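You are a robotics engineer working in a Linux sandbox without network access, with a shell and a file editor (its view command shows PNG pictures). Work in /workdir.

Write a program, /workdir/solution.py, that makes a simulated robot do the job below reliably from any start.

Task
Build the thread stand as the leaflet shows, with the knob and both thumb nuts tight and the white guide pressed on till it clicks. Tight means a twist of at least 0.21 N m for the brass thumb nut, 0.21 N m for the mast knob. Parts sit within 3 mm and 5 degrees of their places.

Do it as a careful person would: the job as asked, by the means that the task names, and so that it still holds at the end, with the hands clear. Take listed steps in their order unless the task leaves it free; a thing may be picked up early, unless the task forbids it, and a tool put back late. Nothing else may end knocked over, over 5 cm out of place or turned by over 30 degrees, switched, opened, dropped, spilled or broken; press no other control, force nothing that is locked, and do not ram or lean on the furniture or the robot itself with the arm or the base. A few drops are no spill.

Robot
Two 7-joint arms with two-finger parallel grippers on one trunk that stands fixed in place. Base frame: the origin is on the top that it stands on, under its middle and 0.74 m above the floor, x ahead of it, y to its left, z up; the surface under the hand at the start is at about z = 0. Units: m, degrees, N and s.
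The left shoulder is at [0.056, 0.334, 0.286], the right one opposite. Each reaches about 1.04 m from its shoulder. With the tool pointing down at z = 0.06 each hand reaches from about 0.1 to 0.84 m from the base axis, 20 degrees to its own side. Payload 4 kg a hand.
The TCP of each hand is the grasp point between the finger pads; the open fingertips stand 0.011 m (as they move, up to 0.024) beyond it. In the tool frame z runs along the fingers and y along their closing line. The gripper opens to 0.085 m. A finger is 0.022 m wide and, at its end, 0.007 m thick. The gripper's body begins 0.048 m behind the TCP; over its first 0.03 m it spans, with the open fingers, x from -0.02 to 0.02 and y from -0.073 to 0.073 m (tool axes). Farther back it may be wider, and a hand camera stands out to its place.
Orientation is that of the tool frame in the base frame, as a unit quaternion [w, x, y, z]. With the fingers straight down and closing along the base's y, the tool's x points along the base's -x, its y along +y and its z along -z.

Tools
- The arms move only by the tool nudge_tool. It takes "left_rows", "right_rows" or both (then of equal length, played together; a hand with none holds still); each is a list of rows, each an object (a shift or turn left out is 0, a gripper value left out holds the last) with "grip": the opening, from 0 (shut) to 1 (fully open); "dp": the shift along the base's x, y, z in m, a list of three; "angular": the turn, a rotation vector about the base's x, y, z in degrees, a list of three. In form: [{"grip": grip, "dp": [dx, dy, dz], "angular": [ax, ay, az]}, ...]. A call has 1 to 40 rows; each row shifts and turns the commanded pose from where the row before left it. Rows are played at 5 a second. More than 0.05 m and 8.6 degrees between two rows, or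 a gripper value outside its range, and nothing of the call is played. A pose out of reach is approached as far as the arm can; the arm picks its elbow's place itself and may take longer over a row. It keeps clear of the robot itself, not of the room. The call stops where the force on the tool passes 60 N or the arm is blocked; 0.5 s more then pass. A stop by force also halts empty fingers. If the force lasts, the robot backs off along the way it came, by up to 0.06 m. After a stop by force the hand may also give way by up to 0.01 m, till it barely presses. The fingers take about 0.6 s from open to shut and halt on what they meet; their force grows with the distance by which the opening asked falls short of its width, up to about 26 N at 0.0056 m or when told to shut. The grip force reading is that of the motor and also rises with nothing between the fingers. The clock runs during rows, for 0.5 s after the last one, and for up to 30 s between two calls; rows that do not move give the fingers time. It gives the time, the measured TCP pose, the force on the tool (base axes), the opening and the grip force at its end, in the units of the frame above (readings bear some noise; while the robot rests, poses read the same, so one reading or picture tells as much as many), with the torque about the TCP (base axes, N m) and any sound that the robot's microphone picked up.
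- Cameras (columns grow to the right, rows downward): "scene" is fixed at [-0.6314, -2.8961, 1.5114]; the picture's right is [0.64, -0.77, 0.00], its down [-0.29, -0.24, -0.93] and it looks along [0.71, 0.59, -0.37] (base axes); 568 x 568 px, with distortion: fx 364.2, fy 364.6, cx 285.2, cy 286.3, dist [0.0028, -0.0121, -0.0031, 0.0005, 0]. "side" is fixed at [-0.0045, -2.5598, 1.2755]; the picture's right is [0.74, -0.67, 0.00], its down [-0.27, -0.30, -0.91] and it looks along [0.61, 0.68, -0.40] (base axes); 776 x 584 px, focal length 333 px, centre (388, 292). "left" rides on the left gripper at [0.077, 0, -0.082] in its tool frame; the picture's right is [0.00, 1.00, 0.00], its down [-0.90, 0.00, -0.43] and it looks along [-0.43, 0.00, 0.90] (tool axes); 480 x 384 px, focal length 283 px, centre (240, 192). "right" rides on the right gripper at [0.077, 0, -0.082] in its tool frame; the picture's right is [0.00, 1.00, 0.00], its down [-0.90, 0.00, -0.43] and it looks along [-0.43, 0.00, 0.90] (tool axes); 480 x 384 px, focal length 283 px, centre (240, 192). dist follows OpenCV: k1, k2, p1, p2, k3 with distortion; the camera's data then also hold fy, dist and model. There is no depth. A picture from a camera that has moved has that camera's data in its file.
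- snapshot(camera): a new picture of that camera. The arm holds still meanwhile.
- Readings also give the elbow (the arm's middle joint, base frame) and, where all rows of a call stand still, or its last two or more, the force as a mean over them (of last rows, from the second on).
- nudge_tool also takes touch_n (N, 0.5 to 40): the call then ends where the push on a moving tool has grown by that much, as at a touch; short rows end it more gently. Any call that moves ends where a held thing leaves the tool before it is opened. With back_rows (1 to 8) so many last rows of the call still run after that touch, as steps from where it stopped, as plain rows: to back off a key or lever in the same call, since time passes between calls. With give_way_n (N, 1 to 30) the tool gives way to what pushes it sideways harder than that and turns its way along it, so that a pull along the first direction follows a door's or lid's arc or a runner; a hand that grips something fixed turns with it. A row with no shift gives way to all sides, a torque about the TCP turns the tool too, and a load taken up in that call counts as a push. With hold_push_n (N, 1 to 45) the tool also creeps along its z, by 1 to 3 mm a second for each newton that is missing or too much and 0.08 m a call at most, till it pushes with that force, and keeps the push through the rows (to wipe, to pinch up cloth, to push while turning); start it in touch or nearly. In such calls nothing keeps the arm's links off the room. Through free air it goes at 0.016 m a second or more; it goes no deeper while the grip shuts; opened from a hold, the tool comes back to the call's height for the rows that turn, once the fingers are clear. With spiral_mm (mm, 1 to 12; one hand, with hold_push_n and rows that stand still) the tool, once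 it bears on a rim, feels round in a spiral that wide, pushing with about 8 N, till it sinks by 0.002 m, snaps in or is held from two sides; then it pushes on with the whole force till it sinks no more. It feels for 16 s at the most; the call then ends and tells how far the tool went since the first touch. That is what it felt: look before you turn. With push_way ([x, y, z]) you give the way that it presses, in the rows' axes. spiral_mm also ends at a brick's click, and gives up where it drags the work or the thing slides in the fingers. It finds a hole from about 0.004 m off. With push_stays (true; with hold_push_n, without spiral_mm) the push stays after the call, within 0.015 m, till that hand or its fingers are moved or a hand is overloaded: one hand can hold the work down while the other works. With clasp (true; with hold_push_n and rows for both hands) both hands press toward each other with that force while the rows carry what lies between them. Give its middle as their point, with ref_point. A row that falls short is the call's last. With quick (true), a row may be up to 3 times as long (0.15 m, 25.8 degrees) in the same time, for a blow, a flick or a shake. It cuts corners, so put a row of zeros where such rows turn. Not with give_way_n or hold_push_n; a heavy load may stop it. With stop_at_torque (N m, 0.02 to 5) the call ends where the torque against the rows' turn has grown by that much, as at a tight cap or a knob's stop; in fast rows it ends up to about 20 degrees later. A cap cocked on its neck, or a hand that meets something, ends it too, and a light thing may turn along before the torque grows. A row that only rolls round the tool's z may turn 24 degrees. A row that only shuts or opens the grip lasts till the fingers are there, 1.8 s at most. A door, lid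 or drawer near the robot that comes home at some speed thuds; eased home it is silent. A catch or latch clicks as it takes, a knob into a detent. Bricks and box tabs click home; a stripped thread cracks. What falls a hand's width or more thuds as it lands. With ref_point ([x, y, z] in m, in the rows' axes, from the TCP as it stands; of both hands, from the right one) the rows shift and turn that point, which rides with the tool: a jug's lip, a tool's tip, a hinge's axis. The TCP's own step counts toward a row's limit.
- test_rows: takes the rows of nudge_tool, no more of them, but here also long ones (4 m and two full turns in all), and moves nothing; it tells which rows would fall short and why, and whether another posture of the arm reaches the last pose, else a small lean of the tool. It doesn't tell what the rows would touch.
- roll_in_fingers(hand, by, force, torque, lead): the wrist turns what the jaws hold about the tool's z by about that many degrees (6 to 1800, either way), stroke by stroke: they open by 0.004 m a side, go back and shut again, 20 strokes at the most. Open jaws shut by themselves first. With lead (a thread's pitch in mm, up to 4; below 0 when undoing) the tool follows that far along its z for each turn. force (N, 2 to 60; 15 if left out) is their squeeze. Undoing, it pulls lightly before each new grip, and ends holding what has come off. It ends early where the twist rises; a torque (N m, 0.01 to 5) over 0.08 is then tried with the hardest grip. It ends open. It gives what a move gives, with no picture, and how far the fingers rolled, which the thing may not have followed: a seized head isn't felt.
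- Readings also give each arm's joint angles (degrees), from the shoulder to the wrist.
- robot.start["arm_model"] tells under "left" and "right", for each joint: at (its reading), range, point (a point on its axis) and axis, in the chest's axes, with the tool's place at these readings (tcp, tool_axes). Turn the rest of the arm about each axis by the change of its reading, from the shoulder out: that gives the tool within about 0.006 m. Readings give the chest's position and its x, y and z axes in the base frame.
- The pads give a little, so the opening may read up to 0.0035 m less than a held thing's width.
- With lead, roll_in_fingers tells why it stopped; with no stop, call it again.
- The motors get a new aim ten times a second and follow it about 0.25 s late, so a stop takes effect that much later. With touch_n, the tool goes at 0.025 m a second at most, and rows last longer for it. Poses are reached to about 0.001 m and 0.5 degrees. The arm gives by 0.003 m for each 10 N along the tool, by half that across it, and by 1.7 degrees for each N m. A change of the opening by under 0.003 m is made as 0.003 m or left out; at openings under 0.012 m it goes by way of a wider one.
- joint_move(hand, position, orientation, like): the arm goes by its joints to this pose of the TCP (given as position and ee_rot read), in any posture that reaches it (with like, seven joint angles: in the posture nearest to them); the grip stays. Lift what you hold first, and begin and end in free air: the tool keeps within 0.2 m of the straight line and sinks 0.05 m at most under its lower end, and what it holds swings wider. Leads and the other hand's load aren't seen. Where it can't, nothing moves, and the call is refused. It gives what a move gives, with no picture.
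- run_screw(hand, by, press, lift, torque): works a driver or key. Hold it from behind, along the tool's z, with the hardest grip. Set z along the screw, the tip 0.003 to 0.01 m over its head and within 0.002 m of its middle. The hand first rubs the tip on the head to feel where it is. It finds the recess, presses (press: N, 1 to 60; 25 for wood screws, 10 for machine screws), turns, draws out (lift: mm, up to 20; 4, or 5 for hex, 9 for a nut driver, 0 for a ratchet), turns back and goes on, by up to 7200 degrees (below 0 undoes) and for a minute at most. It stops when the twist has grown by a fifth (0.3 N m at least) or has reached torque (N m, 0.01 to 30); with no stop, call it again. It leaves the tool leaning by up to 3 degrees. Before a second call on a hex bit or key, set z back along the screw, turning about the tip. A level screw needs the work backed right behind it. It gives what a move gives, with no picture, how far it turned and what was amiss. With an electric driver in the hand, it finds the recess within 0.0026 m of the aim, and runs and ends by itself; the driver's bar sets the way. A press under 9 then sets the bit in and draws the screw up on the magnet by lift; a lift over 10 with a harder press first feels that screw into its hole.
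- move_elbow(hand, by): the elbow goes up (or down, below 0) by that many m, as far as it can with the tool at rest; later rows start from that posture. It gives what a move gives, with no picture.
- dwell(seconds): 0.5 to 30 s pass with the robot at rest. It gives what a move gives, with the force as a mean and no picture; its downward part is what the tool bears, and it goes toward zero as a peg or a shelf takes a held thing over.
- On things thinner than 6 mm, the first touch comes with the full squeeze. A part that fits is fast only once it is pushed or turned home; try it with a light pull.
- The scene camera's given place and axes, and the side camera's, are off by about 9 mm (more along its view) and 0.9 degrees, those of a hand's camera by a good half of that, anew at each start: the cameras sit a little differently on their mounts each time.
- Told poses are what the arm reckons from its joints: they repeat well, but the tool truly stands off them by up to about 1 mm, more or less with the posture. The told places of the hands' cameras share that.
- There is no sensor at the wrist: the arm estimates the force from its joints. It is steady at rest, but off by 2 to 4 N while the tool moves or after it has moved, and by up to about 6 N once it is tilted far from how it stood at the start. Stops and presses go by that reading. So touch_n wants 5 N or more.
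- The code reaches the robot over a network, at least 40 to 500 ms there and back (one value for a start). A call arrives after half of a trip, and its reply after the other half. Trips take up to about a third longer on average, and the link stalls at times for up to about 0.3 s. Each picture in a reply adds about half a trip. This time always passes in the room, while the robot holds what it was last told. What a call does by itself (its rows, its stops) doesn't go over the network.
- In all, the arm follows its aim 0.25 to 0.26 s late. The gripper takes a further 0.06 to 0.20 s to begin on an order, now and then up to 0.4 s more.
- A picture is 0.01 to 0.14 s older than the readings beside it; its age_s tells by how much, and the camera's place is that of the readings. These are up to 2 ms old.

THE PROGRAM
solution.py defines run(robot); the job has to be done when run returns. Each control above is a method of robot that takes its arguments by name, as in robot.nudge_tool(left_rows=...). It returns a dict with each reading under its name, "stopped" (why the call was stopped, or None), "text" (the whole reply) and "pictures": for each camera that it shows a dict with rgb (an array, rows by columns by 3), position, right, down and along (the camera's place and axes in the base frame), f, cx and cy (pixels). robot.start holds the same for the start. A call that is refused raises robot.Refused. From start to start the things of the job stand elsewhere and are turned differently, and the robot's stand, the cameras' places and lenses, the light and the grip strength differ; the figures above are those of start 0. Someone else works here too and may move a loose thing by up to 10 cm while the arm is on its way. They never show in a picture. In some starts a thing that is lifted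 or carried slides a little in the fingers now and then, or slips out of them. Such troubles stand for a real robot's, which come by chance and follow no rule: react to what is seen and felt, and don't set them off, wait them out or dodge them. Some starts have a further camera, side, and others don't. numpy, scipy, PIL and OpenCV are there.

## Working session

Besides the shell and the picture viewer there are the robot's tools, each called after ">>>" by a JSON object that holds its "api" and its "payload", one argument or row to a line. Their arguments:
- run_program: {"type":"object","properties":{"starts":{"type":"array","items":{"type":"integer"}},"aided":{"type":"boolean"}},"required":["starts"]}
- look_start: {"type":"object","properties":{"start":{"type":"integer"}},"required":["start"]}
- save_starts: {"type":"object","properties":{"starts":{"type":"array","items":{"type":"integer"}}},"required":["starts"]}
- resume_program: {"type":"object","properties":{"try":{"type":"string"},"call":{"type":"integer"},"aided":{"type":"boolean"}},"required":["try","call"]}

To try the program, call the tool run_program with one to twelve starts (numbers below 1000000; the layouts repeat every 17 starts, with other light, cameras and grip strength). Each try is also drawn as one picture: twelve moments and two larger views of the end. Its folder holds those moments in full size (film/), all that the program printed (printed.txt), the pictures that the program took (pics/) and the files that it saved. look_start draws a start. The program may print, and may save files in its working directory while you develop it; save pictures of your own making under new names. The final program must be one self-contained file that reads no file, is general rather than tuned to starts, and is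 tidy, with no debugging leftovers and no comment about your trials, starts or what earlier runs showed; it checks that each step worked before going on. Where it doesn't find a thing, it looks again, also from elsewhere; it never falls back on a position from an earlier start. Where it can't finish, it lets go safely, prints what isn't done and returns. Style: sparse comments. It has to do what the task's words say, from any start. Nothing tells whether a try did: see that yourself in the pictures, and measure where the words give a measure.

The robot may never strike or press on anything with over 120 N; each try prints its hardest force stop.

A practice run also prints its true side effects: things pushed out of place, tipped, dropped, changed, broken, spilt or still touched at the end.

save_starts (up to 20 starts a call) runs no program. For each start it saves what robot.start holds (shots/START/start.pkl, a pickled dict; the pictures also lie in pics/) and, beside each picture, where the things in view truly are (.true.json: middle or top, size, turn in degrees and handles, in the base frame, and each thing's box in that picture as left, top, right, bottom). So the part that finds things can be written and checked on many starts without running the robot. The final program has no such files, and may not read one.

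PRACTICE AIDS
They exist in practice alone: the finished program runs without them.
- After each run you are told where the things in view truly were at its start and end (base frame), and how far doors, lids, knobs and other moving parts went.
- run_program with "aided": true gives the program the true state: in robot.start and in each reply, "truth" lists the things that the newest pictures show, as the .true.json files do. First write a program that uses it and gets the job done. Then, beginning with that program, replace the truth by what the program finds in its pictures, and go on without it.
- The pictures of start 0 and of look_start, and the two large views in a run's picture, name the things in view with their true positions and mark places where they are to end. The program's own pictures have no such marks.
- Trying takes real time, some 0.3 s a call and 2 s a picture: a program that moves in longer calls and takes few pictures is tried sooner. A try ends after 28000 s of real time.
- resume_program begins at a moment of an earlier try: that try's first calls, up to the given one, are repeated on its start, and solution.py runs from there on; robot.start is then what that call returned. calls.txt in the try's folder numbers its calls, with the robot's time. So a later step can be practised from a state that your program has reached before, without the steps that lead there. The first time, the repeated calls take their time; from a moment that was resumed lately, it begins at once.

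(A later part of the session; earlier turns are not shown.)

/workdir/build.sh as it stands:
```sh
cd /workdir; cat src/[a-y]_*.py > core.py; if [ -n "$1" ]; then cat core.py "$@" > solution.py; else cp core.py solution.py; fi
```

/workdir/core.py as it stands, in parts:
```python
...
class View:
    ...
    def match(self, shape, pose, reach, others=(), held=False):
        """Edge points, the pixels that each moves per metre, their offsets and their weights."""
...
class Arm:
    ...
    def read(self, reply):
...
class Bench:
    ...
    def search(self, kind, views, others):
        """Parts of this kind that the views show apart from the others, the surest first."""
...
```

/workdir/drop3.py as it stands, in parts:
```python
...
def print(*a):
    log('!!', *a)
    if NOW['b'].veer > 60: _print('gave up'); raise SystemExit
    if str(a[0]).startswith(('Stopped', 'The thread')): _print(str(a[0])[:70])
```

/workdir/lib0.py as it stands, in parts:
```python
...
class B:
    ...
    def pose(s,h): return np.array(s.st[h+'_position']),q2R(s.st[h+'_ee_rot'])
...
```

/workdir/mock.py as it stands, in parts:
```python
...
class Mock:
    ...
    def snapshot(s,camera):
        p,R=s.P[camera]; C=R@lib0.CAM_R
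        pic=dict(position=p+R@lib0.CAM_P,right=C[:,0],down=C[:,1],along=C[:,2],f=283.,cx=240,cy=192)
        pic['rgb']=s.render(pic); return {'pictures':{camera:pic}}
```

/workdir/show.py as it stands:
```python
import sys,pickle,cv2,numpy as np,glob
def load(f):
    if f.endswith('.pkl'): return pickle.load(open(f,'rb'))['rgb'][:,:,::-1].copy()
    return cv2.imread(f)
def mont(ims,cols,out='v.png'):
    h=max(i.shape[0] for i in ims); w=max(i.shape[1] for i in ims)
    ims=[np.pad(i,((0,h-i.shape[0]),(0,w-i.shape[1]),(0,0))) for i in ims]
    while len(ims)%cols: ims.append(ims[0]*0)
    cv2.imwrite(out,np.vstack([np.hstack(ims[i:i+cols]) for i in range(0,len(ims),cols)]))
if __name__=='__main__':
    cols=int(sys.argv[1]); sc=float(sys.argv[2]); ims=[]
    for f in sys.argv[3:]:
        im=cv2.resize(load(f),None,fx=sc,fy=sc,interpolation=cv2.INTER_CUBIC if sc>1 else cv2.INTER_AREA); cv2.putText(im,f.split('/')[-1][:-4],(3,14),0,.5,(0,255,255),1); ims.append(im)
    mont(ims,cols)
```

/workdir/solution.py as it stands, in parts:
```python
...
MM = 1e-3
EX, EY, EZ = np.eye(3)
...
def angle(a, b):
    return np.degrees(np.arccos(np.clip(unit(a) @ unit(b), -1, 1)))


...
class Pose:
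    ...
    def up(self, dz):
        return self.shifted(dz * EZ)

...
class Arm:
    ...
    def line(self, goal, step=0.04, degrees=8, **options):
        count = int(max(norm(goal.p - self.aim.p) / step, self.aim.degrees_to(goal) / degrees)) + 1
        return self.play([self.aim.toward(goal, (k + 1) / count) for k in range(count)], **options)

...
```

>>> {"api": "run_program", "payload": {
  "starts": [128,134,135,136,137,138,141,146,148,149,150,162]
}}

```text
start 128: the program ran to its end; ended at 1307 s after 454 calls; force stops 0; side effects: none; picture: runs/040_start128/film.png
truly, at the start (base frame, m): cone holder middle [0.392, -0.081, 0.036], turned -164.0 degrees; cork pad middle [0.201, -0.189, 0.005], turned -159.0 degrees; purple yarn cone middle [0.15, -0.034, 0.065], turned -133.0 degrees; cork pad middle [0.745, 0.146, 0.005], turned -13.0 degrees; tension disc middle [0.606, 0.25, 0.021], turned 45.0 degrees; cone holder middle [0.691, 0.257, 0.036], turned 129.0 degrees; tension spring middle [0.691, 0.334, 0.028], turned 45.0 degrees; green mast middle [0.308, -0.159, 0.075], turned 45.0 degrees; orange yarn cone middle [0.504, 0.506, 0.056], turned 52.0 degrees; silver mast middle [0.795, 0.329, 0.079], turned 45.0 degrees; guide arm middle [0.56, 0.076, 0.022], turned 45.0 degrees; mast knob middle [0.547, 0.337, 0.021], turned -75.0 degrees; brass thumb nut middle [0.872, 0.354, 0.007], turned 103.0 degrees; thread stand leaflet middle [0.307, 0.342, 0.133], turned 45.0 degrees; thread stand base middle [0.474, 0.163, 0.054], turned 45.0 degrees; thread stand board middle [0.488, 0.148, 0.015], turned 45.0 degrees
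truly, at the end (base frame, m): cone holder middle [0.405, 0.138, 0.06], turned -165.0 degrees; cork pad middle [0.498, 0.232, 0.028], turned -145.0 degrees; tension disc middle [0.464, 0.08, 0.04], turned 47.0 degrees; purple yarn cone middle [0.404, 0.139, 0.089], turned 157.0 degrees; cork pad middle [0.406, 0.139, 0.028], turned -60.0 degrees; cone holder middle [0.498, 0.232, 0.06], turned 98.0 degrees; tension disc middle [0.558, 0.173, 0.04], turned 42.0 degrees; green mast middle [0.451, 0.186, 0.092], turned 43.0 degrees; orange yarn cone middle [0.497, 0.232, 0.089], turned 42.0 degrees; silver mast middle [0.451, 0.186, 0.206], turned -135.0 degrees; guide arm middle [0.451, 0.185, 0.262], turned 45.0 degrees; china guide middle [0.511, 0.126, 0.045], turned -7.0 degrees; mast knob middle [0.451, 0.186, 0.279], turned -109.0 degrees; brass thumb nut middle [0.464, 0.08, 0.067], turned 62.0 degrees; brass thumb nut middle [0.558, 0.173, 0.067], turned 152.0 degrees; thread stand leaflet middle [0.307, 0.342, 0.133], turned 45.0 degrees
truly, parts that move: brown carton left bottom flap turns from 90 (shut) to 0 (open) degrees: 0 at the start, 0 to 0 on the way, 0 at the end; brown carton front bottom flap turns from 90 (shut) to 0 (open) degrees: 0 at the start, 0 to 0 on the way, 0 at the end; brown carton back bottom flap turns from 90 (shut) to 0 (open) degrees: 0 at the start, 0 to 0 on the way, 0 at the end
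The thread stand is built.

start 134: the program ran to its end; ended at 1284 s after 514 calls; force stops 0; side effects: none; picture: runs/040_start134/film.png
truly, at the start (base frame, m): cone holder middle [0.262, -0.078, 0.036], turned 48.0 degrees; cork pad middle [0.39, -0.162, 0.014], turned -116.0 degrees; tension disc middle [0.387, -0.04, 0.021], turned 45.0 degrees; tension disc middle [0.343, -0.084, 0.021], turned 45.0 degrees; purple yarn cone middle [0.106, -0.191, 0.056], turned -85.0 degrees; cork pad middle [0.557, -0.132, 0.005], turned -110.0 degrees; tension disc middle [0.606, 0.179, 0.021], turned 45.0 degrees; cone holder middle [0.607, 0.332, 0.036], turned -115.0 degrees; tension disc middle [0.65, 0.223, 0.021], turned 45.0 degrees; tension spring middle [0.691, 0.264, 0.028], turned 45.0 degrees; green mast middle [0.308, -0.23, 0.075], turned 45.0 degrees; orange yarn cone middle [0.809, 0.103, 0.056], turned -38.0 degrees; silver mast middle [0.795, 0.258, 0.079], turned 45.0 degrees; guide arm middle [0.56, 0.006, 0.022], turned 45.0 degrees; china guide middle [0.333, 0.039, 0.018], turned 39.0 degrees; mast knob middle [0.676, 0.124, 0.021], turned 87.0 degrees
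truly, at the end (base frame, m): cone holder middle [0.405, 0.069, 0.06], turned 78.0 degrees; cork pad middle [0.404, 0.069, 0.028], turned -72.0 degrees; tension disc middle [0.464, 0.009, 0.04], turned 47.0 degrees; purple yarn cone middle [0.404, 0.069, 0.089], turned -85.0 degrees; cone holder middle [0.498, 0.162, 0.06], turned -134.0 degrees; tension disc middle [0.557, 0.102, 0.04], turned 20.0 degrees; green mast middle [0.452, 0.115, 0.092], turned 44.0 degrees; orange yarn cone middle [0.498, 0.161, 0.089], turned -88.0 degrees; silver mast middle [0.452, 0.115, 0.206], turned 45.0 degrees; guide arm middle [0.452, 0.115, 0.262], turned 45.0 degrees; china guide middle [0.511, 0.056, 0.045], turned -45.0 degrees; mast knob middle [0.452, 0.115, 0.279], turned 49.0 degrees; brass thumb nut middle [0.464, 0.009, 0.067], turned 42.0 degrees; brass thumb nut middle [0.557, 0.102, 0.067], turned 39.0 degrees
truly, parts that move: brown carton back bottom flap turns from 90 (shut) to 0 (open) degrees: 0 at the start, 0 to 0 on the way, 0 at the end; brown carton left bottom flap turns from 90 (shut) to 0 (open) degrees: 0 at the start, 0 to 0 on the way, 0 at the end
the china guide is not where it was
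The thread stand is built.

start 135: the program ran to its end; ended at 1419 s after 572 calls; force stops 0; side effects: none; picture: runs/040_start135/film.png
truly, at the start (base frame, m): cone holder middle [0.152, -0.173, 0.015], turned 129.0 degrees; cork pad middle [0.423, -0.11, 0.014], turned 109.0 degrees; purple yarn cone middle [0.214, -0.278, 0.024], turned 128.0 degrees; cork pad middle [0.54, -0.079, 0.005], turned -30.0 degrees; tension disc middle [0.606, 0.25, 0.021], turned 45.0 degrees; cone holder middle [0.572, 0.397, 0.036], turned -52.0 degrees; tension disc middle [0.65, 0.293, 0.021], turned 45.0 degrees; tension spring middle [0.691, 0.334, 0.028], turned 45.0 degrees; green mast middle [0.308, -0.159, 0.075], turned 45.0 degrees; orange yarn cone middle [0.699, 0.408, 0.065], turned -42.0 degrees; silver mast middle [0.795, 0.329, 0.079], turned 45.0 degrees; guide arm middle [0.56, 0.076, 0.022], turned 45.0 degrees; china guide middle [0.429, 0.269, 0.018], turned -141.0 degrees; mast knob middle [0.531, 0.301, 0.021], turned -103.0 degrees; thread stand leaflet middle [0.268, 0.291, 0.133], turned 44.0 degrees; thread stand base middle [0.474, 0.163, 0.054], turned 45.0 degrees
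truly, at the end (base frame, m): cone holder middle [0.498, 0.232, 0.06], turned 21.0 degrees; cork pad middle [0.405, 0.139, 0.028], turned 129.0 degrees; tension disc middle [0.465, 0.08, 0.04], turned 56.0 degrees; purple yarn cone middle [0.406, 0.139, 0.089], turned -10.0 degrees; cork pad middle [0.498, 0.233, 0.028], turned -116.0 degrees; cone holder middle [0.406, 0.139, 0.06], turned -62.0 degrees; tension disc middle [0.557, 0.173, 0.04], turned 12.0 degrees; green mast middle [0.452, 0.186, 0.092], turned 42.0 degrees; orange yarn cone middle [0.498, 0.232, 0.089], turned -52.0 degrees; silver mast middle [0.452, 0.186, 0.206], turned -136.0 degrees; guide arm middle [0.452, 0.186, 0.262], turned 45.0 degrees; china guide middle [0.511, 0.127, 0.045], turned -5.0 degrees; mast knob middle [0.452, 0.186, 0.279], turned -31.0 degrees; brass thumb nut middle [0.464, 0.08, 0.067], turned -148.0 degrees; brass thumb nut middle [0.558, 0.173, 0.067], turned -31.0 degrees; thread stand leaflet middle [0.268, 0.291, 0.133], turned 44.0 degrees
truly, parts that move: brown carton back bottom flap turns from 90 (shut) to 0 (open) degrees: 0 at the start, 0 to 0 on the way, 0 at the end; brown carton left bottom flap turns from 90 (shut) to 0 (open) degrees: 0 at the start, 0 to 0 on the way, 0 at the end
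The thread stand is built.

start 136: the program ran to its end; ended at 1313 s after 513 calls; force stops 0; side effects: none; picture: runs/040_start136/film.png
truly, at the start (base frame, m): cone holder middle [0.194, -0.181, 0.027], turned -156.0 degrees; cork pad middle [0.433, -0.107, 0.014], turned 45.0 degrees; tension disc middle [0.422, -0.005, 0.021], turned 45.0 degrees; tension disc middle [0.378, -0.049, 0.021], turned 45.0 degrees; purple yarn cone middle [0.228, -0.095, 0.065], turned -38.0 degrees; tension spring middle [0.337, -0.09, 0.028], turned 45.0 degrees; cork pad middle [0.809, 0.401, 0.013], turned 61.0 degrees; tension disc middle [0.641, 0.214, 0.021], turned 45.0 degrees; cone holder middle [0.725, 0.427, 0.036], turned -26.0 degrees; tension disc middle [0.685, 0.258, 0.021], turned 45.0 degrees; tension spring middle [0.726, 0.299, 0.028], turned 45.0 degrees; green mast middle [0.343, -0.194, 0.075], turned 45.0 degrees; orange yarn cone middle [0.706, 0.033, 0.056], turned -78.0 degrees; silver mast middle [0.831, 0.293, 0.079], turned 45.0 degrees; guide arm middle [0.595, 0.041, 0.022], turned 45.0 degrees; china guide middle [0.358, 0.01, 0.018], turned 122.0 degrees
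truly, at the end (base frame, m): cone holder middle [0.44, 0.104, 0.06], turned -144.0 degrees; tension disc middle [0.5, 0.045, 0.04], turned 82.0 degrees; purple yarn cone middle [0.44, 0.105, 0.089], turned 10.0 degrees; cork pad middle [0.533, 0.197, 0.028], turned 45.0 degrees; tension disc middle [0.593, 0.138, 0.04], turned 18.0 degrees; green mast middle [0.487, 0.151, 0.092], turned 43.0 degrees; orange yarn cone middle [0.533, 0.197, 0.089], turned -8.0 degrees; silver mast middle [0.487, 0.151, 0.206], turned -45.0 degrees; guide arm middle [0.487, 0.15, 0.262], turned 44.0 degrees; china guide middle [0.546, 0.091, 0.045], turned -59.0 degrees; mast knob middle [0.487, 0.151, 0.279], turned -123.0 degrees; brass thumb nut middle [0.5, 0.045, 0.067], turned -67.0 degrees; brass thumb nut middle [0.593, 0.138, 0.067], turned -15.0 degrees
truly, parts that move: brown carton back bottom flap turns from 90 (shut) to 0 (open) degrees: 0 at the start, 0 to 0 on the way, 0 at the end; brown carton left bottom flap turns from 90 (shut) to 0 (open) degrees: 0 at the start, 0 to 0 on the way, 0 at the end
the mast knob has come off
the mast knob lay where it could not be taken
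The thread stand is built.

start 137: the program ran to its end; ended at 1332 s after 494 calls; force stops 0; side effects: none; picture: runs/040_start137/film.png
truly, at the start (base frame, m): cone holder middle [0.273, -0.265, 0.027], turned -106.0 degrees; tension disc middle [0.422, -0.005, 0.021], turned 45.0 degrees; tension disc middle [0.378, -0.049, 0.021], turned 45.0 degrees; purple yarn cone middle [0.323, -0.004, 0.065], turned -130.0 degrees; tension spring middle [0.337, -0.09, 0.028], turned 45.0 degrees; cork pad middle [0.893, 0.211, 0.005], turned -53.0 degrees; tension disc middle [0.641, 0.214, 0.021], turned 45.0 degrees; cone holder middle [0.568, 0.452, 0.015], turned -114.0 degrees; tension disc middle [0.685, 0.258, 0.021], turned 45.0 degrees; tension spring middle [0.726, 0.299, 0.028], turned 45.0 degrees; green mast middle [0.343, -0.194, 0.075], turned 45.0 degrees; orange yarn cone middle [0.761, 0.482, 0.056], turned -106.0 degrees; silver mast middle [0.831, 0.293, 0.079], turned 45.0 degrees; guide arm middle [0.595, 0.041, 0.022], turned 45.0 degrees; china guide middle [0.491, 0.259, 0.018], turned 97.0 degrees; mast knob middle [0.697, 0.136, 0.021], turned -137.0 degrees
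truly, at the end (base frame, m): tension disc middle [0.499, 0.045, 0.04], turned 13.0 degrees; purple yarn cone middle [0.441, 0.104, 0.089], turned -100.0 degrees; cone holder middle [0.44, 0.103, 0.06], turned -78.0 degrees; tension disc middle [0.593, 0.137, 0.04], turned 43.0 degrees; green mast middle [0.487, 0.15, 0.092], turned 134.0 degrees; orange yarn cone middle [0.533, 0.196, 0.089], turned -176.0 degrees; silver mast middle [0.487, 0.15, 0.206], turned -45.0 degrees; guide arm middle [0.487, 0.15, 0.262], turned 45.0 degrees; china guide middle [0.546, 0.091, 0.045], turned -123.0 degrees; mast knob middle [0.487, 0.15, 0.279], turned -168.0 degrees; brass thumb nut middle [0.499, 0.044, 0.067], turned 142.0 degrees; brass thumb nut middle [0.593, 0.138, 0.067], turned 103.0 degrees; thread stand leaflet middle [0.298, 0.264, 0.133], turned 47.0 degrees
truly, parts that move: brown carton back bottom flap turns from 90 (shut) to 0 (open) degrees: 0 at the start, 0 to 0 on the way, 0 at the end; brown carton left bottom flap turns from 90 (shut) to 0 (open) degrees: 0 at the start, 0 to 0 on the way, 0 at the end
The thread stand is built.

start 138: the program ran to its end; ended at 1152 s after 471 calls; force stops 0; side effects: none; picture: runs/040_start138/film.png
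truly, at the start (base frame, m): cone holder middle [0.276, 0.035, 0.036], turned 1.0 degrees; cork pad middle [0.407, -0.166, 0.014], turned -41.0 degrees; tension disc middle [0.422, -0.005, 0.021], turned 45.0 degrees; tension disc middle [0.378, -0.049, 0.021], turned 45.0 degrees; purple yarn cone middle [0.211, -0.182, 0.06], turned 168.0 degrees; tension spring middle [0.337, -0.09, 0.028], turned 45.0 degrees; cork pad middle [0.614, 0.363, 0.014], turned -142.0 degrees; tension disc middle [0.641, 0.214, 0.021], turned 45.0 degrees; cone holder middle [0.914, 0.259, 0.027], turned 12.0 degrees; tension disc middle [0.685, 0.258, 0.021], turned 45.0 degrees; tension spring middle [0.726, 0.299, 0.028], turned 45.0 degrees; green mast middle [0.343, -0.194, 0.075], turned 45.0 degrees; orange yarn cone middle [0.715, 0.438, 0.065], turned -43.0 degrees; silver mast middle [0.831, 0.293, 0.079], turned 45.0 degrees; guide arm middle [0.595, 0.041, 0.022], turned 45.0 degrees; china guide middle [0.495, 0.271, 0.018], turned 160.0 degrees
truly, at the end (base frame, m): cone holder middle [0.439, 0.103, 0.06], turned 7.0 degrees; cork pad middle [0.44, 0.103, 0.028], turned 20.0 degrees; tension disc middle [0.498, 0.044, 0.04], turned 72.0 degrees; purple yarn cone middle [0.438, 0.103, 0.089], turned -102.0 degrees; cork pad middle [0.533, 0.196, 0.028], turned -149.0 degrees; cone holder middle [0.533, 0.196, 0.06], turned -38.0 degrees; tension disc middle [0.592, 0.136, 0.04], turned 40.0 degrees; green mast middle [0.486, 0.15, 0.092], turned 135.0 degrees; orange yarn cone middle [0.534, 0.196, 0.089], turned -21.0 degrees; silver mast middle [0.485, 0.15, 0.206], turned -135.0 degrees; guide arm middle [0.486, 0.15, 0.262], turned 45.0 degrees; china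 guide middle [0.545, 0.09, 0.045], turned -54.0 degrees; mast knob middle [0.485, 0.15, 0.279], turned 20.0 degrees; brass thumb nut middle [0.499, 0.044, 0.067], turned 170.0 degrees; brass thumb nut middle [0.592, 0.137, 0.067], turned -54.0 degrees; thread stand leaflet middle [0.313, 0.286, 0.133], turned 42.0 degrees
truly, parts that move: brown carton back bottom flap turns from 90 (shut) to 0 (open) degrees: 0 at the start, 0 to 0 on the way, 0 at the end; brown carton left bottom flap turns from 90 (shut) to 0 (open) degrees: 0 at the start, 0 to 0 on the way, 0 at the end
the orange yarn cone did not come up
The thread stand is built.

start 141: the program ran to its end; ended at 1181 s after 489 calls; force stops 0; side effects: none; picture: runs/040_start141/film.png
truly, at the start (base frame, m): cone holder middle [0.117, -0.227, 0.027], turned -125.0 degrees; cork pad middle [0.239, 0.018, 0.014], turned 59.0 degrees; tension disc middle [0.351, -0.005, 0.021], turned 45.0 degrees; tension disc middle [0.308, -0.049, 0.021], turned 45.0 degrees; purple yarn cone middle [0.102, -0.099, 0.065], turned 87.0 degrees; cork pad middle [0.833, 0.332, 0.01], turned 164.0 degrees; tension disc middle [0.571, 0.214, 0.021], turned 45.0 degrees; cone holder middle [0.79, 0.163, 0.027], turned 10.0 degrees; tension disc middle [0.614, 0.258, 0.021], turned 45.0 degrees; tension spring middle [0.655, 0.299, 0.028], turned 45.0 degrees; green mast middle [0.272, -0.194, 0.075], turned 45.0 degrees; orange yarn cone middle [0.693, 0.106, 0.056], turned -59.0 degrees; silver mast middle [0.76, 0.293, 0.079], turned 45.0 degrees; guide arm middle [0.525, 0.041, 0.022], turned 45.0 degrees; china guide middle [0.305, 0.137, 0.018], turned 158.0 degrees; mast knob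 middle [0.496, 0.274, 0.021], turned -134.0 degrees
truly, at the end (base frame, m): cork pad middle [0.369, 0.103, 0.028], turned 52.0 degrees; tension disc middle [0.428, 0.044, 0.035], turned 47.0 degrees; tension disc middle [0.428, 0.043, 0.04], turned 15.0 degrees; purple yarn cone middle [0.369, 0.103, 0.089], turned 85.0 degrees; cone holder middle [0.462, 0.196, 0.06], turned -50.0 degrees; tension disc middle [0.521, 0.137, 0.04], turned 37.0 degrees; green mast middle [0.415, 0.15, 0.092], turned 44.0 degrees; orange yarn cone middle [0.462, 0.196, 0.089], turned -79.0 degrees; silver mast middle [0.415, 0.15, 0.206], turned -45.0 degrees; guide arm middle [0.415, 0.15, 0.262], turned 45.0 degrees; china guide middle [0.475, 0.091, 0.045], turned -44.0 degrees; mast knob middle [0.415, 0.15, 0.279], turned -84.0 degrees; brass thumb nut middle [0.428, 0.044, 0.067], turned 60.0 degrees; brass thumb nut middle [0.522, 0.137, 0.067], turned -137.0 degrees; thread stand leaflet middle [0.267, 0.299, 0.133], turned 46.0 degrees
truly, parts that move: brown carton back bottom flap turns from 90 (shut) to 0 (open) degrees: 0 at the start, 0 to 0 on the way, 0 at the end; brown carton left bottom flap turns from 90 (shut) to 0 (open) degrees: 0 at the start, 0 to 0 on the way, 0 at the end
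the silver mast did not come up
The thread stand is built.

start 146: the program ran to its end; ended at 1117 s after 481 calls; force stops 0; side effects: none; picture: runs/040_start146/film.png
truly, at the start (base frame, m): cone holder middle [0.272, -0.067, 0.036], turned -135.0 degrees; cork pad middle [0.39, -0.182, 0.014], turned 18.0 degrees; tension disc middle [0.387, -0.04, 0.021], turned 45.0 degrees; tension disc middle [0.343, -0.084, 0.021], turned 45.0 degrees; purple yarn cone middle [0.172, -0.084, 0.065], turned -98.0 degrees; cork pad middle [0.742, 0.064, 0.005], turned 66.0 degrees; tension disc middle [0.606, 0.179, 0.021], turned 45.0 degrees; cone holder middle [0.679, -0.017, 0.027], turned 79.0 degrees; tension disc middle [0.65, 0.223, 0.021], turned 45.0 degrees; tension spring middle [0.691, 0.264, 0.028], turned 45.0 degrees; green mast middle [0.308, -0.23, 0.075], turned 45.0 degrees; orange yarn cone middle [0.588, 0.367, 0.065], turned 27.0 degrees; silver mast middle [0.795, 0.258, 0.079], turned 45.0 degrees; guide arm middle [0.56, 0.006, 0.022], turned 45.0 degrees; china guide middle [0.32, 0.044, 0.018], turned 150.0 degrees; mast knob middle [0.653, 0.093, 0.021], turned 94.0 degrees
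truly, at the end (base frame, m): cone holder middle [0.406, 0.068, 0.06], turned -167.0 degrees; tension disc middle [0.465, 0.008, 0.04], turned 77.0 degrees; purple yarn cone middle [0.406, 0.068, 0.089], turned -107.0 degrees; cork pad middle [0.499, 0.161, 0.028], turned 34.0 degrees; tension disc middle [0.558, 0.102, 0.035], turned 34.0 degrees; cone holder middle [0.498, 0.16, 0.06], turned 76.0 degrees; tension disc middle [0.558, 0.101, 0.04], turned 21.0 degrees; green mast middle [0.452, 0.114, 0.092], turned 44.0 degrees; orange yarn cone middle [0.499, 0.16, 0.089], turned 18.0 degrees; silver mast middle [0.452, 0.114, 0.206], turned 46.0 degrees; guide arm middle [0.452, 0.114, 0.262], turned 45.0 degrees; china guide middle [0.511, 0.055, 0.045], turned -57.0 degrees; mast knob middle [0.452, 0.114, 0.279], turned 168.0 degrees; brass thumb nut middle [0.465, 0.008, 0.067], turned 34.0 degrees; brass thumb nut middle [0.558, 0.101, 0.067], turned 72.0 degrees
truly, parts that move: brown carton back bottom flap turns from 90 (shut) to 0 (open) degrees: 0 at the start, 0 to 0 on the way, 0 at the end; brown carton left bottom flap turns from 90 (shut) to 0 (open) degrees: 0 at the start, 0 to 0 on the way, 0 at the end
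the brass thumb nut slipped out
the cone holder slipped out
the orange yarn cone slipped out
The thread stand is built.

start 148: the program ran to its end; ended at 1220 s after 492 calls; force stops 0; side effects: none; picture: runs/040_start148/film.png
truly, at the start (base frame, m): cone holder middle [0.117, -0.178, 0.019], turned -56.0 degrees; cork pad middle [0.095, -0.22, 0.005], turned -143.0 degrees; tension disc middle [0.351, -0.005, 0.021], turned 45.0 degrees; tension disc middle [0.308, -0.049, 0.021], turned 45.0 degrees; purple yarn cone middle [0.246, 0.0, 0.065], turned 1.0 degrees; tension spring middle [0.267, -0.09, 0.028], turned 45.0 degrees; cork pad middle [0.741, 0.443, 0.005], turned 0.0 degrees; tension disc middle [0.571, 0.214, 0.021], turned 45.0 degrees; cone holder middle [0.81, 0.276, 0.036], turned 178.0 degrees; tension disc middle [0.614, 0.258, 0.021], turned 45.0 degrees; tension spring middle [0.655, 0.299, 0.028], turned 45.0 degrees; green mast middle [0.272, -0.194, 0.075], turned 45.0 degrees; orange yarn cone middle [0.468, 0.525, 0.056], turned -173.0 degrees; silver mast middle [0.76, 0.293, 0.079], turned 45.0 degrees; guide arm middle [0.525, 0.041, 0.022], turned 45.0 degrees; china guide middle [0.34, 0.169, 0.018], turned -46.0 degrees
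truly, at the end (base frame, m): cone holder middle [0.37, 0.104, 0.06], turned 94.0 degrees; cork pad middle [0.369, 0.104, 0.028], turned -115.0 degrees; tension disc middle [0.428, 0.044, 0.035], turned 23.0 degrees; tension disc middle [0.428, 0.044, 0.04], turned 59.0 degrees; purple yarn cone middle [0.369, 0.103, 0.089], turned 21.0 degrees; tension spring middle [0.428, 0.045, 0.051], turned 36.0 degrees; cork pad middle [0.463, 0.197, 0.028], turned 25.0 degrees; tension disc middle [0.521, 0.138, 0.035], turned 46.0 degrees; cone holder middle [0.462, 0.197, 0.06], turned 133.0 degrees; tension disc middle [0.522, 0.137, 0.04], turned 23.0 degrees; green mast middle [0.416, 0.151, 0.092], turned 43.0 degrees; orange yarn cone middle [0.462, 0.197, 0.089], turned 112.0 degrees; silver mast middle [0.416, 0.151, 0.206], turned -45.0 degrees; guide arm middle [0.416, 0.151, 0.262], turned 45.0 degrees; china guide middle [0.475, 0.091, 0.045], turned -32.0 degrees; mast knob middle [0.416, 0.151, 0.279], turned -50.0 degrees
the green mast did not come up
The thread stand is built.

start 149: the program ran to its end; ended at 1217 s after 472 calls; force stops 0; side effects: none; picture: runs/040_start149/film.png
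truly, at the start (base frame, m): cork pad middle [0.358, -0.095, 0.014], turned -167.0 degrees; cork pad middle [0.666, 0.529, 0.013], turned 49.0 degrees; tension disc middle [0.606, 0.25, 0.021], turned 45.0 degrees; cone holder middle [0.73, 0.17, 0.032], turned -120.0 degrees; tension disc middle [0.65, 0.293, 0.021], turned 45.0 degrees; tension spring middle [0.691, 0.334, 0.028], turned 45.0 degrees; green mast middle [0.308, -0.159, 0.075], turned 45.0 degrees; orange yarn cone middle [0.737, 0.443, 0.065], turned -179.0 degrees; silver mast middle [0.795, 0.329, 0.079], turned 45.0 degrees; guide arm middle [0.56, 0.076, 0.022], turned 45.0 degrees; china guide middle [0.482, -0.021, 0.018], turned 171.0 degrees; mast knob middle [0.555, 0.315, 0.021], turned 45.0 degrees; brass thumb nut middle [0.781, 0.286, 0.016], turned -111.0 degrees; thread stand leaflet middle [0.266, 0.295, 0.133], turned 44.0 degrees; thread stand base middle [0.474, 0.163, 0.054], turned 45.0 degrees; thread stand board middle [0.488, 0.148, 0.015], turned 45.0 degrees
truly, at the end (base frame, m): tension disc middle [0.464, 0.08, 0.04], turned 16.0 degrees; purple yarn cone middle [0.405, 0.14, 0.089], turned -18.0 degrees; cork pad middle [0.497, 0.233, 0.028], turned 36.0 degrees; tension disc middle [0.557, 0.173, 0.04], turned 52.0 degrees; green mast middle [0.451, 0.186, 0.092], turned 133.0 degrees; orange yarn cone middle [0.496, 0.232, 0.089], turned 171.0 degrees; silver mast middle [0.451, 0.186, 0.206], turned 45.0 degrees; guide arm middle [0.451, 0.186, 0.262], turned 45.0 degrees; china guide middle [0.511, 0.127, 0.045], turned -29.0 degrees; mast knob middle [0.451, 0.186, 0.279], turned 6.0 degrees; brass thumb nut middle [0.464, 0.08, 0.067], turned 69.0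 degrees; brass thumb nut middle [0.557, 0.173, 0.067], turned -105.0 degrees; thread stand leaflet middle [0.266, 0.295, 0.133], turned 44.0 degrees
truly, parts that move: brown carton back bottom flap turns from 90 (shut) to 0 (open) degrees: 0 at the start, 0 to 0 on the way, 0 at the end; brown carton left bottom flap turns from 90 (shut) to 0 (open) degrees: 0 at the start, 0 to 0 on the way, 0 at the end
The thread stand is built.

start 150: the program ran to its end; ended at 1132 s after 446 calls; force stops 0; side effects: none; picture: runs/040_start150/film.png
truly, at the start (base frame, m): cone holder middle [0.181, -0.148, 0.027], turned -25.0 degrees; cork pad middle [0.382, -0.144, 0.014], turned -88.0 degrees; tension disc middle [0.387, 0.03, 0.021], turned 45.0 degrees; purple yarn cone middle [0.189, -0.005, 0.065], turned -158.0 degrees; cork pad middle [0.655, 0.031, 0.005], turned -109.0 degrees; tension disc middle [0.606, 0.25, 0.021], turned 45.0 degrees; cone holder middle [0.61, 0.33, 0.036], turned -169.0 degrees; tension disc middle [0.65, 0.293, 0.021], turned 45.0 degrees; tension spring middle [0.691, 0.334, 0.028], turned 45.0 degrees; green mast middle [0.308, -0.159, 0.075], turned 45.0 degrees; orange yarn cone middle [0.88, 0.319, 0.061], turned 137.0 degrees; silver mast middle [0.795, 0.329, 0.079], turned 45.0 degrees; guide arm middle [0.56, 0.076, 0.022], turned 45.0 degrees; china guide middle [0.362, 0.191, 0.018], turned -77.0 degrees; mast knob middle [0.52, 0.323, 0.021], turned 130.0 degrees; brass thumb nut middle [0.733, 0.45, 0.016], turned 97.0 degrees
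truly, at the end (base frame, m): cone holder middle [0.497, 0.232, 0.06], turned -6.0 degrees; cork pad middle [0.498, 0.232, 0.028], turned -162.0 degrees; tension disc middle [0.464, 0.079, 0.04], turned 16.0 degrees; purple yarn cone middle [0.405, 0.138, 0.089], turned -127.0 degrees; cork pad middle [0.405, 0.139, 0.028], turned -54.0 degrees; cone holder middle [0.405, 0.138, 0.06], turned -170.0 degrees; tension disc middle [0.557, 0.173, 0.04], turned 47.0 degrees; green mast middle [0.451, 0.185, 0.092], turned 44.0 degrees; orange yarn cone middle [0.497, 0.231, 0.089], turned 106.0 degrees; silver mast middle [0.451, 0.185, 0.206], turned 45.0 degrees; guide arm middle [0.451, 0.185, 0.262], turned 45.0 degrees; china guide middle [0.511, 0.126, 0.045], turned 35.0 degrees; mast knob middle [0.451, 0.185, 0.279], turned 106.0 degrees; brass thumb nut middle [0.464, 0.079, 0.067], turned -29.0 degrees; brass thumb nut middle [0.557, 0.173, 0.067], turned 58.0 degrees; thread stand leaflet middle [0.328, 0.356, 0.133], turned 45.0 degrees
truly, parts that move: brown carton back bottom flap turns from 90 (shut) to 0 (open) degrees: 0 at the start, 0 to 0 on the way, 0 at the end; brown carton left bottom flap turns from 90 (shut) to 0 (open) degrees: 0 at the start, 0 to 0 on the way, 0 at the end
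The thread stand is built.

start 162: the simulator could not run this start; take another
```

```bash
cd /workdir; ls runs/040_start136/pics/*.png | tail -32 | xargs -n1 basename | tr '\n' ' '; echo; ls runs/040_start148/pics/*.png | tail -5 | xargs -n1 basename | tr '\n' ' '; ls runs/040_start148/film
```

```text
434_left.png 436_left.png 441_left.png 450_left.png 452_left.png 454_left.png 458_right.png 461_left.png 463_left.png 465_left.png 467_left.png 469_left.png 472_left.png 475_right.png 477_right.png 479_right.png 481_right.png 491_left.png 494_right.png 496_right.png 498_right.png 500_right.png 502_right.png 504_right.png 507_right.png 512_right.png 516_right.png 518_right.png 521_left.png 526_left.png 559_left.png 566_left.png 
500_left.png 502_left.png 507_left.png 538_left.png 545_left.png 00_0s.png
01_47s.png
02_95s.png
03_147s.png
04_216s.png
05_306s.png
06_380s.png
07_527s.png
08_734s.png
09_908s.png
10_1064s.png
11_1220s.png
```

```bash
cd /workdir && P=runs/040_start136/pics; python3 show.py 3 0.8 $P/434_left.png $P/436_left.png $P/441_left.png $P/450_left.png $P/526_left.png $P/566_left.png
```

```text
(no output)
```

View /workdir/v.png

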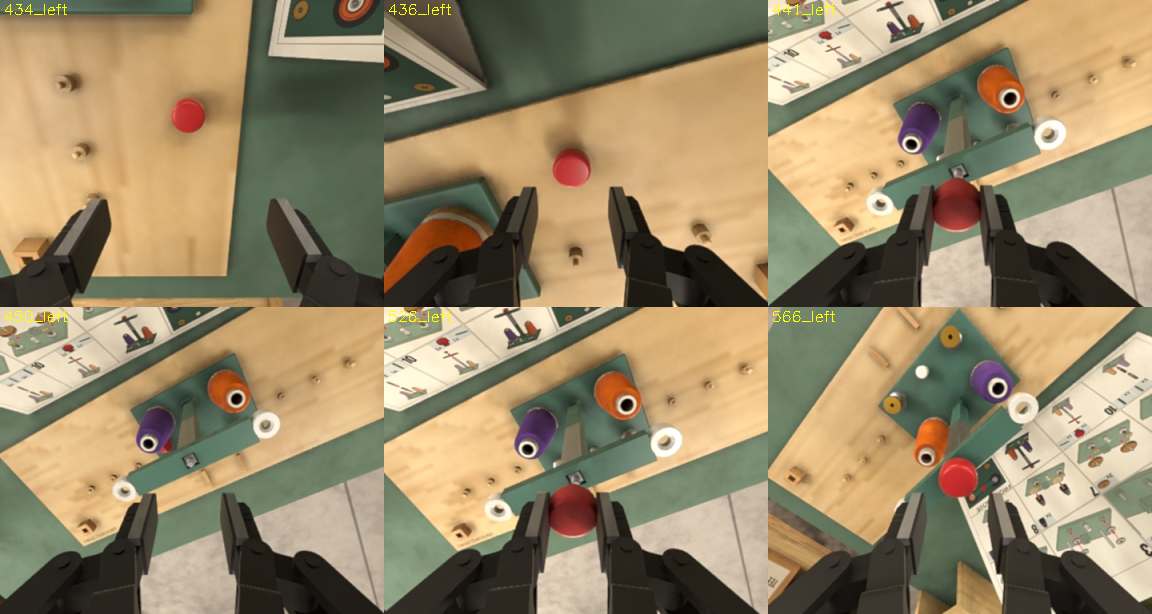

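```bash
cd /workdir && sed -n '/^38[0-9] /p;/^39[0-9] /p' runs/040_start136/calls.txt | tr '\n' ';' | cut -c1-600; echo; grep -l "has come off" runs/*/printed.txt | xargs grep -c "has come off" | tr '\n' ' '; echo; cat > t92.py <<'E'
import glob,re,numpy as np
R={'knob':[],'nut':[]}
for f in sorted(glob.glob('runs/0[123][0-9]_start*/log.txt')):
    if int(f[5:8])<18: continue
    L=open(f).read().split('\n'); kind=None
    for i,l in enumerate(L):
        if l.startswith('STEP'): kind='knob' if 'knob' in l else 'nut' if 'nut' in l else None
        m=re.match(r' lower: left (\S+) of (\S+), off \[(\S+), (\S+)\]',l)
        if m and kind and float(m[2])>3:
            C=[x for x in L[i+1:i+8] if x.startswith('   #')]
            if len(C)<4 or "'hold_push_n': 5" not in C[0]: continue
            g=lambda x:np.array(eval(re.search(r' (\[[^\]]*\]) F',x)[1]))
            before=[x for x in L[i-3:i] if x.startswith('   #')][-1]
            z0=g(before); d=float(m[1])-float(m[2])
            off=any('come off' in x for x in L[i:i+14])
            tp=[x for x in L[i-4:i] if 'true_place' in x]
            tu=next((re.search(r'turned (-?\d+)',x)[1] for x in L[i:i+70] if 'tighten' in x),0)
            R[kind].append((f[5:8]+'s'+f.split('start')[1].split('/')[0],d,d+g(C[0])[2]-z0[2],d+g(C[1])[2]-z0[2],np.hypot(float(m[3]),float(m[4])),int(tu),off))
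for k,r in R.items():
    A=np.array([x[1:6] for x in r]); print(k,len(r)); print(np.percentile(A,[0,5,25,50,75,95,100],axis=0).round(1).T)
    print([(x[0],*np.round(x[1:6],1).tolist(),x[6]) for x in r if x[6] or x[3]>np.percentile(A[:,2],96)])
E
python3 t92.py
```

```text
380 909.4 s nudge_tool;381 910.3 s nudge_tool;382 911.5 s nudge_tool;383 911.6 s snapshot;384 914.6 s nudge_tool;385 914.6 s snapshot;386 923.2 s nudge_tool;387 923.2 s snapshot;388 926.3 s nudge_tool;389 927.5 s nudge_tool;390 928.8 s nudge_tool;391 932.6 s nudge_tool;392 932.6 s snapshot;393 935.2 s nudge_tool;394 936.6 s nudge_tool;395 944.8 s nudge_tool;396 945.5 s nudge_tool;397 951.8 s nudge_tool;398 953.0 s nudge_tool;399 954.1 s nudge_tool;

runs/021_start43/printed.txt:1 runs/040_start136/printed.txt:1 
knob 74
[[-2.1000e+00 -1.8000e+00 -1.2000e+00 -9.0000e-01 -6.0000e-01  1.0000e-01
   3.2000e+00]
 [-2.3000e+00 -1.8000e+00 -1.3000e+00 -1.0000e+00 -6.0000e-01  1.0000e-01
   3.2000e+00]
 [-4.2000e+00 -3.2000e+00 -2.7000e+00 -2.2000e+00 -1.4000e+00 -5.0000e-01
   3.4000e+00]
 [ 1.0000e-01  2.0000e-01  5.0000e-01  7.0000e-01  1.0000e+00  1.5000e+00
   1.7000e+00]
 [ 0.0000e+00  3.9610e+02  1.3712e+03  2.2080e+03  2.2220e+03  2.2560e+03
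   2.2950e+03]]
[('020s24', 3.2, 3.2, 3.1, 0.5, 0.0, True), ('021s43', 3.0, 3.0, 3.4, 0.6, 0.0, True), ('029s94', -0.3, -0.1, -0.1, 0.6, 2208.0, False)]
nut 176
[[-5.8000e+00 -3.1000e+00 -2.4000e+00 -2.0000e+00 -1.6000e+00 -2.0000e-01
   3.5000e+00]
 [-5.9000e+00 -3.3000e+00 -2.4000e+00 -2.0000e+00 -1.7000e+00 -7.0000e-01
   3.6000e+00]
 [-7.2000e+00 -4.8000e+00 -3.8000e+00 -3.3000e+00 -2.9000e+00 -1.8000e+00
   1.5000e+01]
 [ 0.0000e+00  1.0000e-01  3.0000e-01  5.0000e-01  7.0000e-01  1.0000e+00
   2.6000e+00]
 [ 0.0000e+00  5.3100e+02  1.8890e+03  2.1975e+03  2.2555e+03  2.4435e+03
   2.7780e+03]]
[('020s27', -1.4, -1.4, -1.8, 0.8, 0.0, True), ('021s38', -0.7, -0.7, -1.5, 0.8, 2188.0, False), ('024s51', 3.5, 3.6, 15.0, 2.6, 0.0, True), ('028s84', 1.7, 1.6, 0.1, 0.3, 2252.0, False), ('029s96', -0.2, -0.2, -1.3, 0.5, 2189.0, False), ('031s78', 1.0, 0.9, 0.4, 1.0, 2195.0, False), ('031s84', -0.1, -0.1, -1.6, 0.5, 2297.0, False), ('031s85', 3.4, 3.4, 4.9, 0.4, 2017.0, True)]
```

```bash
cd /workdir && k=$(ls runs/040_start136/pics/*.png | grep -v '/000_' | grep -n 441_left | cut -d: -f1); n=$(grep snapshot runs/040_start136/calls.txt | sed -n ${k}p | cut -d' ' -f1); grep -A11 "^$((n-1)) " runs/040_start136/calls.txt | tr '\n' ';'; echo; k=$(ls runs/040_start136/pics/*.png | grep -v '/000_' | grep -n 526_left | cut -d: -f1); n=$(grep snapshot runs/040_start136/calls.txt | sed -n ${k}p | cut -d' ' -f1); grep -A9 "^$((n-1)) " runs/040_start136/calls.txt | tr '\n' ';'; python3 - <<'E'
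import json,cv2,numpy as np
T=[]
for n in (441,526):
    j=json.load(open(f'runs/040_start136/pics/{n}_left.json')); print(n,{k:np.round(j[k],4).tolist() for k in ('position','right')})
    T.append(cv2.resize(cv2.imread(f'runs/040_start136/pics/{n}_left.png')[185:305,175:305],None,fx=3,fy=3,interpolation=cv2.INTER_CUBIC))
T.append(cv2.resize(cv2.imread('runs/040_start148/pics/545_left.png'),(450,360)))
cv2.imwrite('v.png',np.hstack(T))
E
```

```text
391 932.6 s nudge_tool;392 932.6 s snapshot;393 935.2 s nudge_tool;394 936.6 s nudge_tool;395 944.8 s nudge_tool;396 945.5 s nudge_tool;397 951.8 s nudge_tool;398 953.0 s nudge_tool;399 954.1 s nudge_tool;400 954.2 s snapshot;401 955.9 s nudge_tool;402 956.0 s snapshot;
472 1182.7 s nudge_tool;473 1182.8 s snapshot;474 1185.6 s nudge_tool;475 1187.0 s nudge_tool;476 1195.2 s nudge_tool;477 1196.0 s nudge_tool;478 1201.9 s nudge_tool;479 1206.1 s nudge_tool;480 1208.1 s nudge_tool;481 1212.1 s nudge_tool;441 {'position': [0.4599, 0.2242, 0.4013], 'right': [0.9391, 0.3438, 0.0006]}
526 {'position': [0.4587, 0.2246, 0.4027], 'right': [0.9392, 0.3433, -0.0002]}
```

View /workdir/v.png

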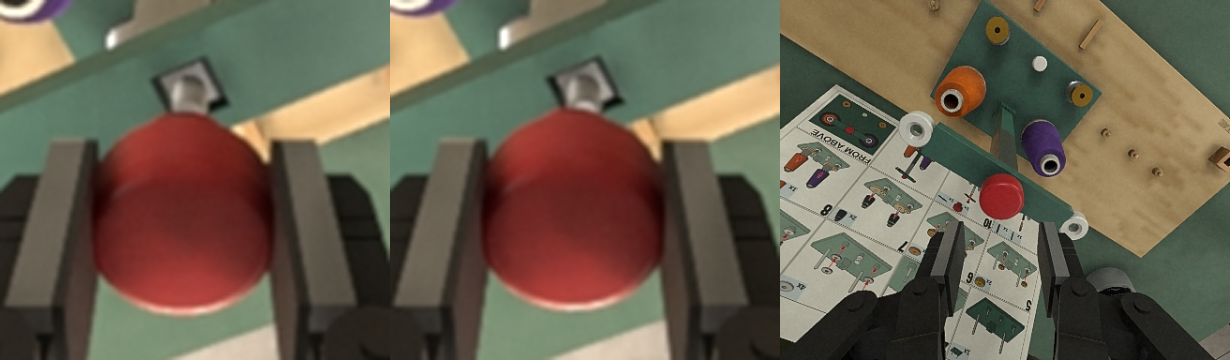

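```bash
cd /workdir && export OMP_NUM_THREADS=1 && cat > exp12.py <<'E'


def mkarm(robot, hand):
    a = Arm.__new__(Arm); a.robot, a.hand, a.side = robot, hand, 1 if hand == 'left' else -1
    a.shoulder = np.array([.06, .33 * a.side, .286]); a.mount = Pose(); a.wood = np.zeros(3); a.heard, a.missed = '', []
    a.read(robot.start); a.aim = a.pose; return a
def r1(x): return np.round(x, 1).tolist()
def tell(a, tag):
    s = a.robot.snapshot(camera=a.hand); T = {o['name']: o for o in s['truth']}
    out = {n[:6]: (r1((np.array(T[n]['centre']) - [.487, .151, 0]) / MM), T[n].get('tilt')) for n in ('mast knob', 'guide arm', 'silver mast') if n in T}
    print(tag, r1((a.pose.p - [.487, .151, 0]) / MM), 'tilt %.1f' % angle(a.pose.z, -EZ), 'F', r1(a.force), 'roll %.0f' % a.roll, out)
    return T
def run(robot):
    a = mkarm(robot, 'left')
    T = tell(a, 'start'); print(T['mast knob'])
    a.line(a.aim.up(0.006), 0.002); tell(a, 'up6')
E
sh build.sh exp12.py
```

```text
(no output)
```

>>> {"api": "resume_program", "payload": {
  "try": "040_start136",
  "call": 396,
  "aided": true
}}

```text
start 136: the program ran to its end; ended at 947 s after 3 calls; force stops 0; side effects: stand knob is still touched; picture: runs/041_start136/film.png
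truly, at the start (base frame, m): cone holder middle [0.194, -0.181, 0.027], turned -156.0 degrees; cork pad middle [0.433, -0.107, 0.014], turned 45.0 degrees; tension disc middle [0.422, -0.005, 0.021], turned 45.0 degrees; tension disc middle [0.378, -0.049, 0.021], turned 45.0 degrees; purple yarn cone middle [0.228, -0.095, 0.065], turned -38.0 degrees; tension spring middle [0.337, -0.09, 0.028], turned 45.0 degrees; cork pad middle [0.809, 0.401, 0.013], turned 61.0 degrees; tension disc middle [0.641, 0.214, 0.021], turned 45.0 degrees; cone holder middle [0.725, 0.427, 0.036], turned -26.0 degrees; tension disc middle [0.685, 0.258, 0.021], turned 45.0 degrees; tension spring middle [0.726, 0.299, 0.028], turned 45.0 degrees; green mast middle [0.343, -0.194, 0.075], turned 45.0 degrees; orange yarn cone middle [0.706, 0.033, 0.056], turned -78.0 degrees; silver mast middle [0.831, 0.293, 0.079], turned 45.0 degrees; guide arm middle [0.595, 0.041, 0.022], turned 45.0 degrees; china guide middle [0.358, 0.01, 0.018], turned 122.0 degrees
truly, at the end (base frame, m): cone holder middle [0.441, 0.104, 0.06], turned -143.0 degrees; tension disc middle [0.5, 0.045, 0.04], turned 82.0 degrees; purple yarn cone middle [0.441, 0.104, 0.089], turned 12.0 degrees; cork pad middle [0.533, 0.197, 0.028], turned 45.0 degrees; tension disc middle [0.593, 0.138, 0.04], turned 18.0 degrees; green mast middle [0.487, 0.15, 0.092], turned 45.0 degrees; orange yarn cone middle [0.533, 0.197, 0.089], turned -8.0 degrees; silver mast middle [0.487, 0.15, 0.206], turned -45.0 degrees; guide arm middle [0.487, 0.149, 0.262], turned 45.0 degrees; china guide middle [0.546, 0.091, 0.045], turned -59.0 degrees; mast knob middle [0.488, 0.148, 0.291], turned -30.0 degrees; brass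 thumb nut middle [0.5, 0.045, 0.067], turned -67.0 degrees; brass thumb nut middle [0.593, 0.138, 0.067], turned -15.0 degrees; thread stand base middle [0.509, 0.128, 0.054], turned 45.0 degrees; thread stand board middle [0.523, 0.113, 0.015], turned 45.0 degrees; thread stand leaflet middle [0.286, 0.248, 0.133], turned 43.0 degrees
start [1.7, -2.4, 307.8] tilt 0.8 F [0.0, 0.5, 2.2] roll 130 {'mast k': ([1.0, -3.0, 287.0], 2), 'guide ': ([0.0, -11.0, 262.0], 3), 'silver': ([0.0, -8.0, 206.0], 3)}
{'name': 'mast knob', 'centre': [0.488, 0.148, 0.287], 'size': [0.028, 0.028, 0.024], 'yaw': -30.0, 'tilt': 2, 'foot_top_z': [0.274, 0.299]}
up6 [1.2, -2.7, 312.4] tilt 0.7 F [-0.6, 2.4, -2.0] roll 130 {'mast k': ([1.0, -3.0, 291.0], 2), 'guide ': ([1.0, 0.0, 262.0], 0), 'silver': ([0.0, 0.0, 206.0], 0)}
```

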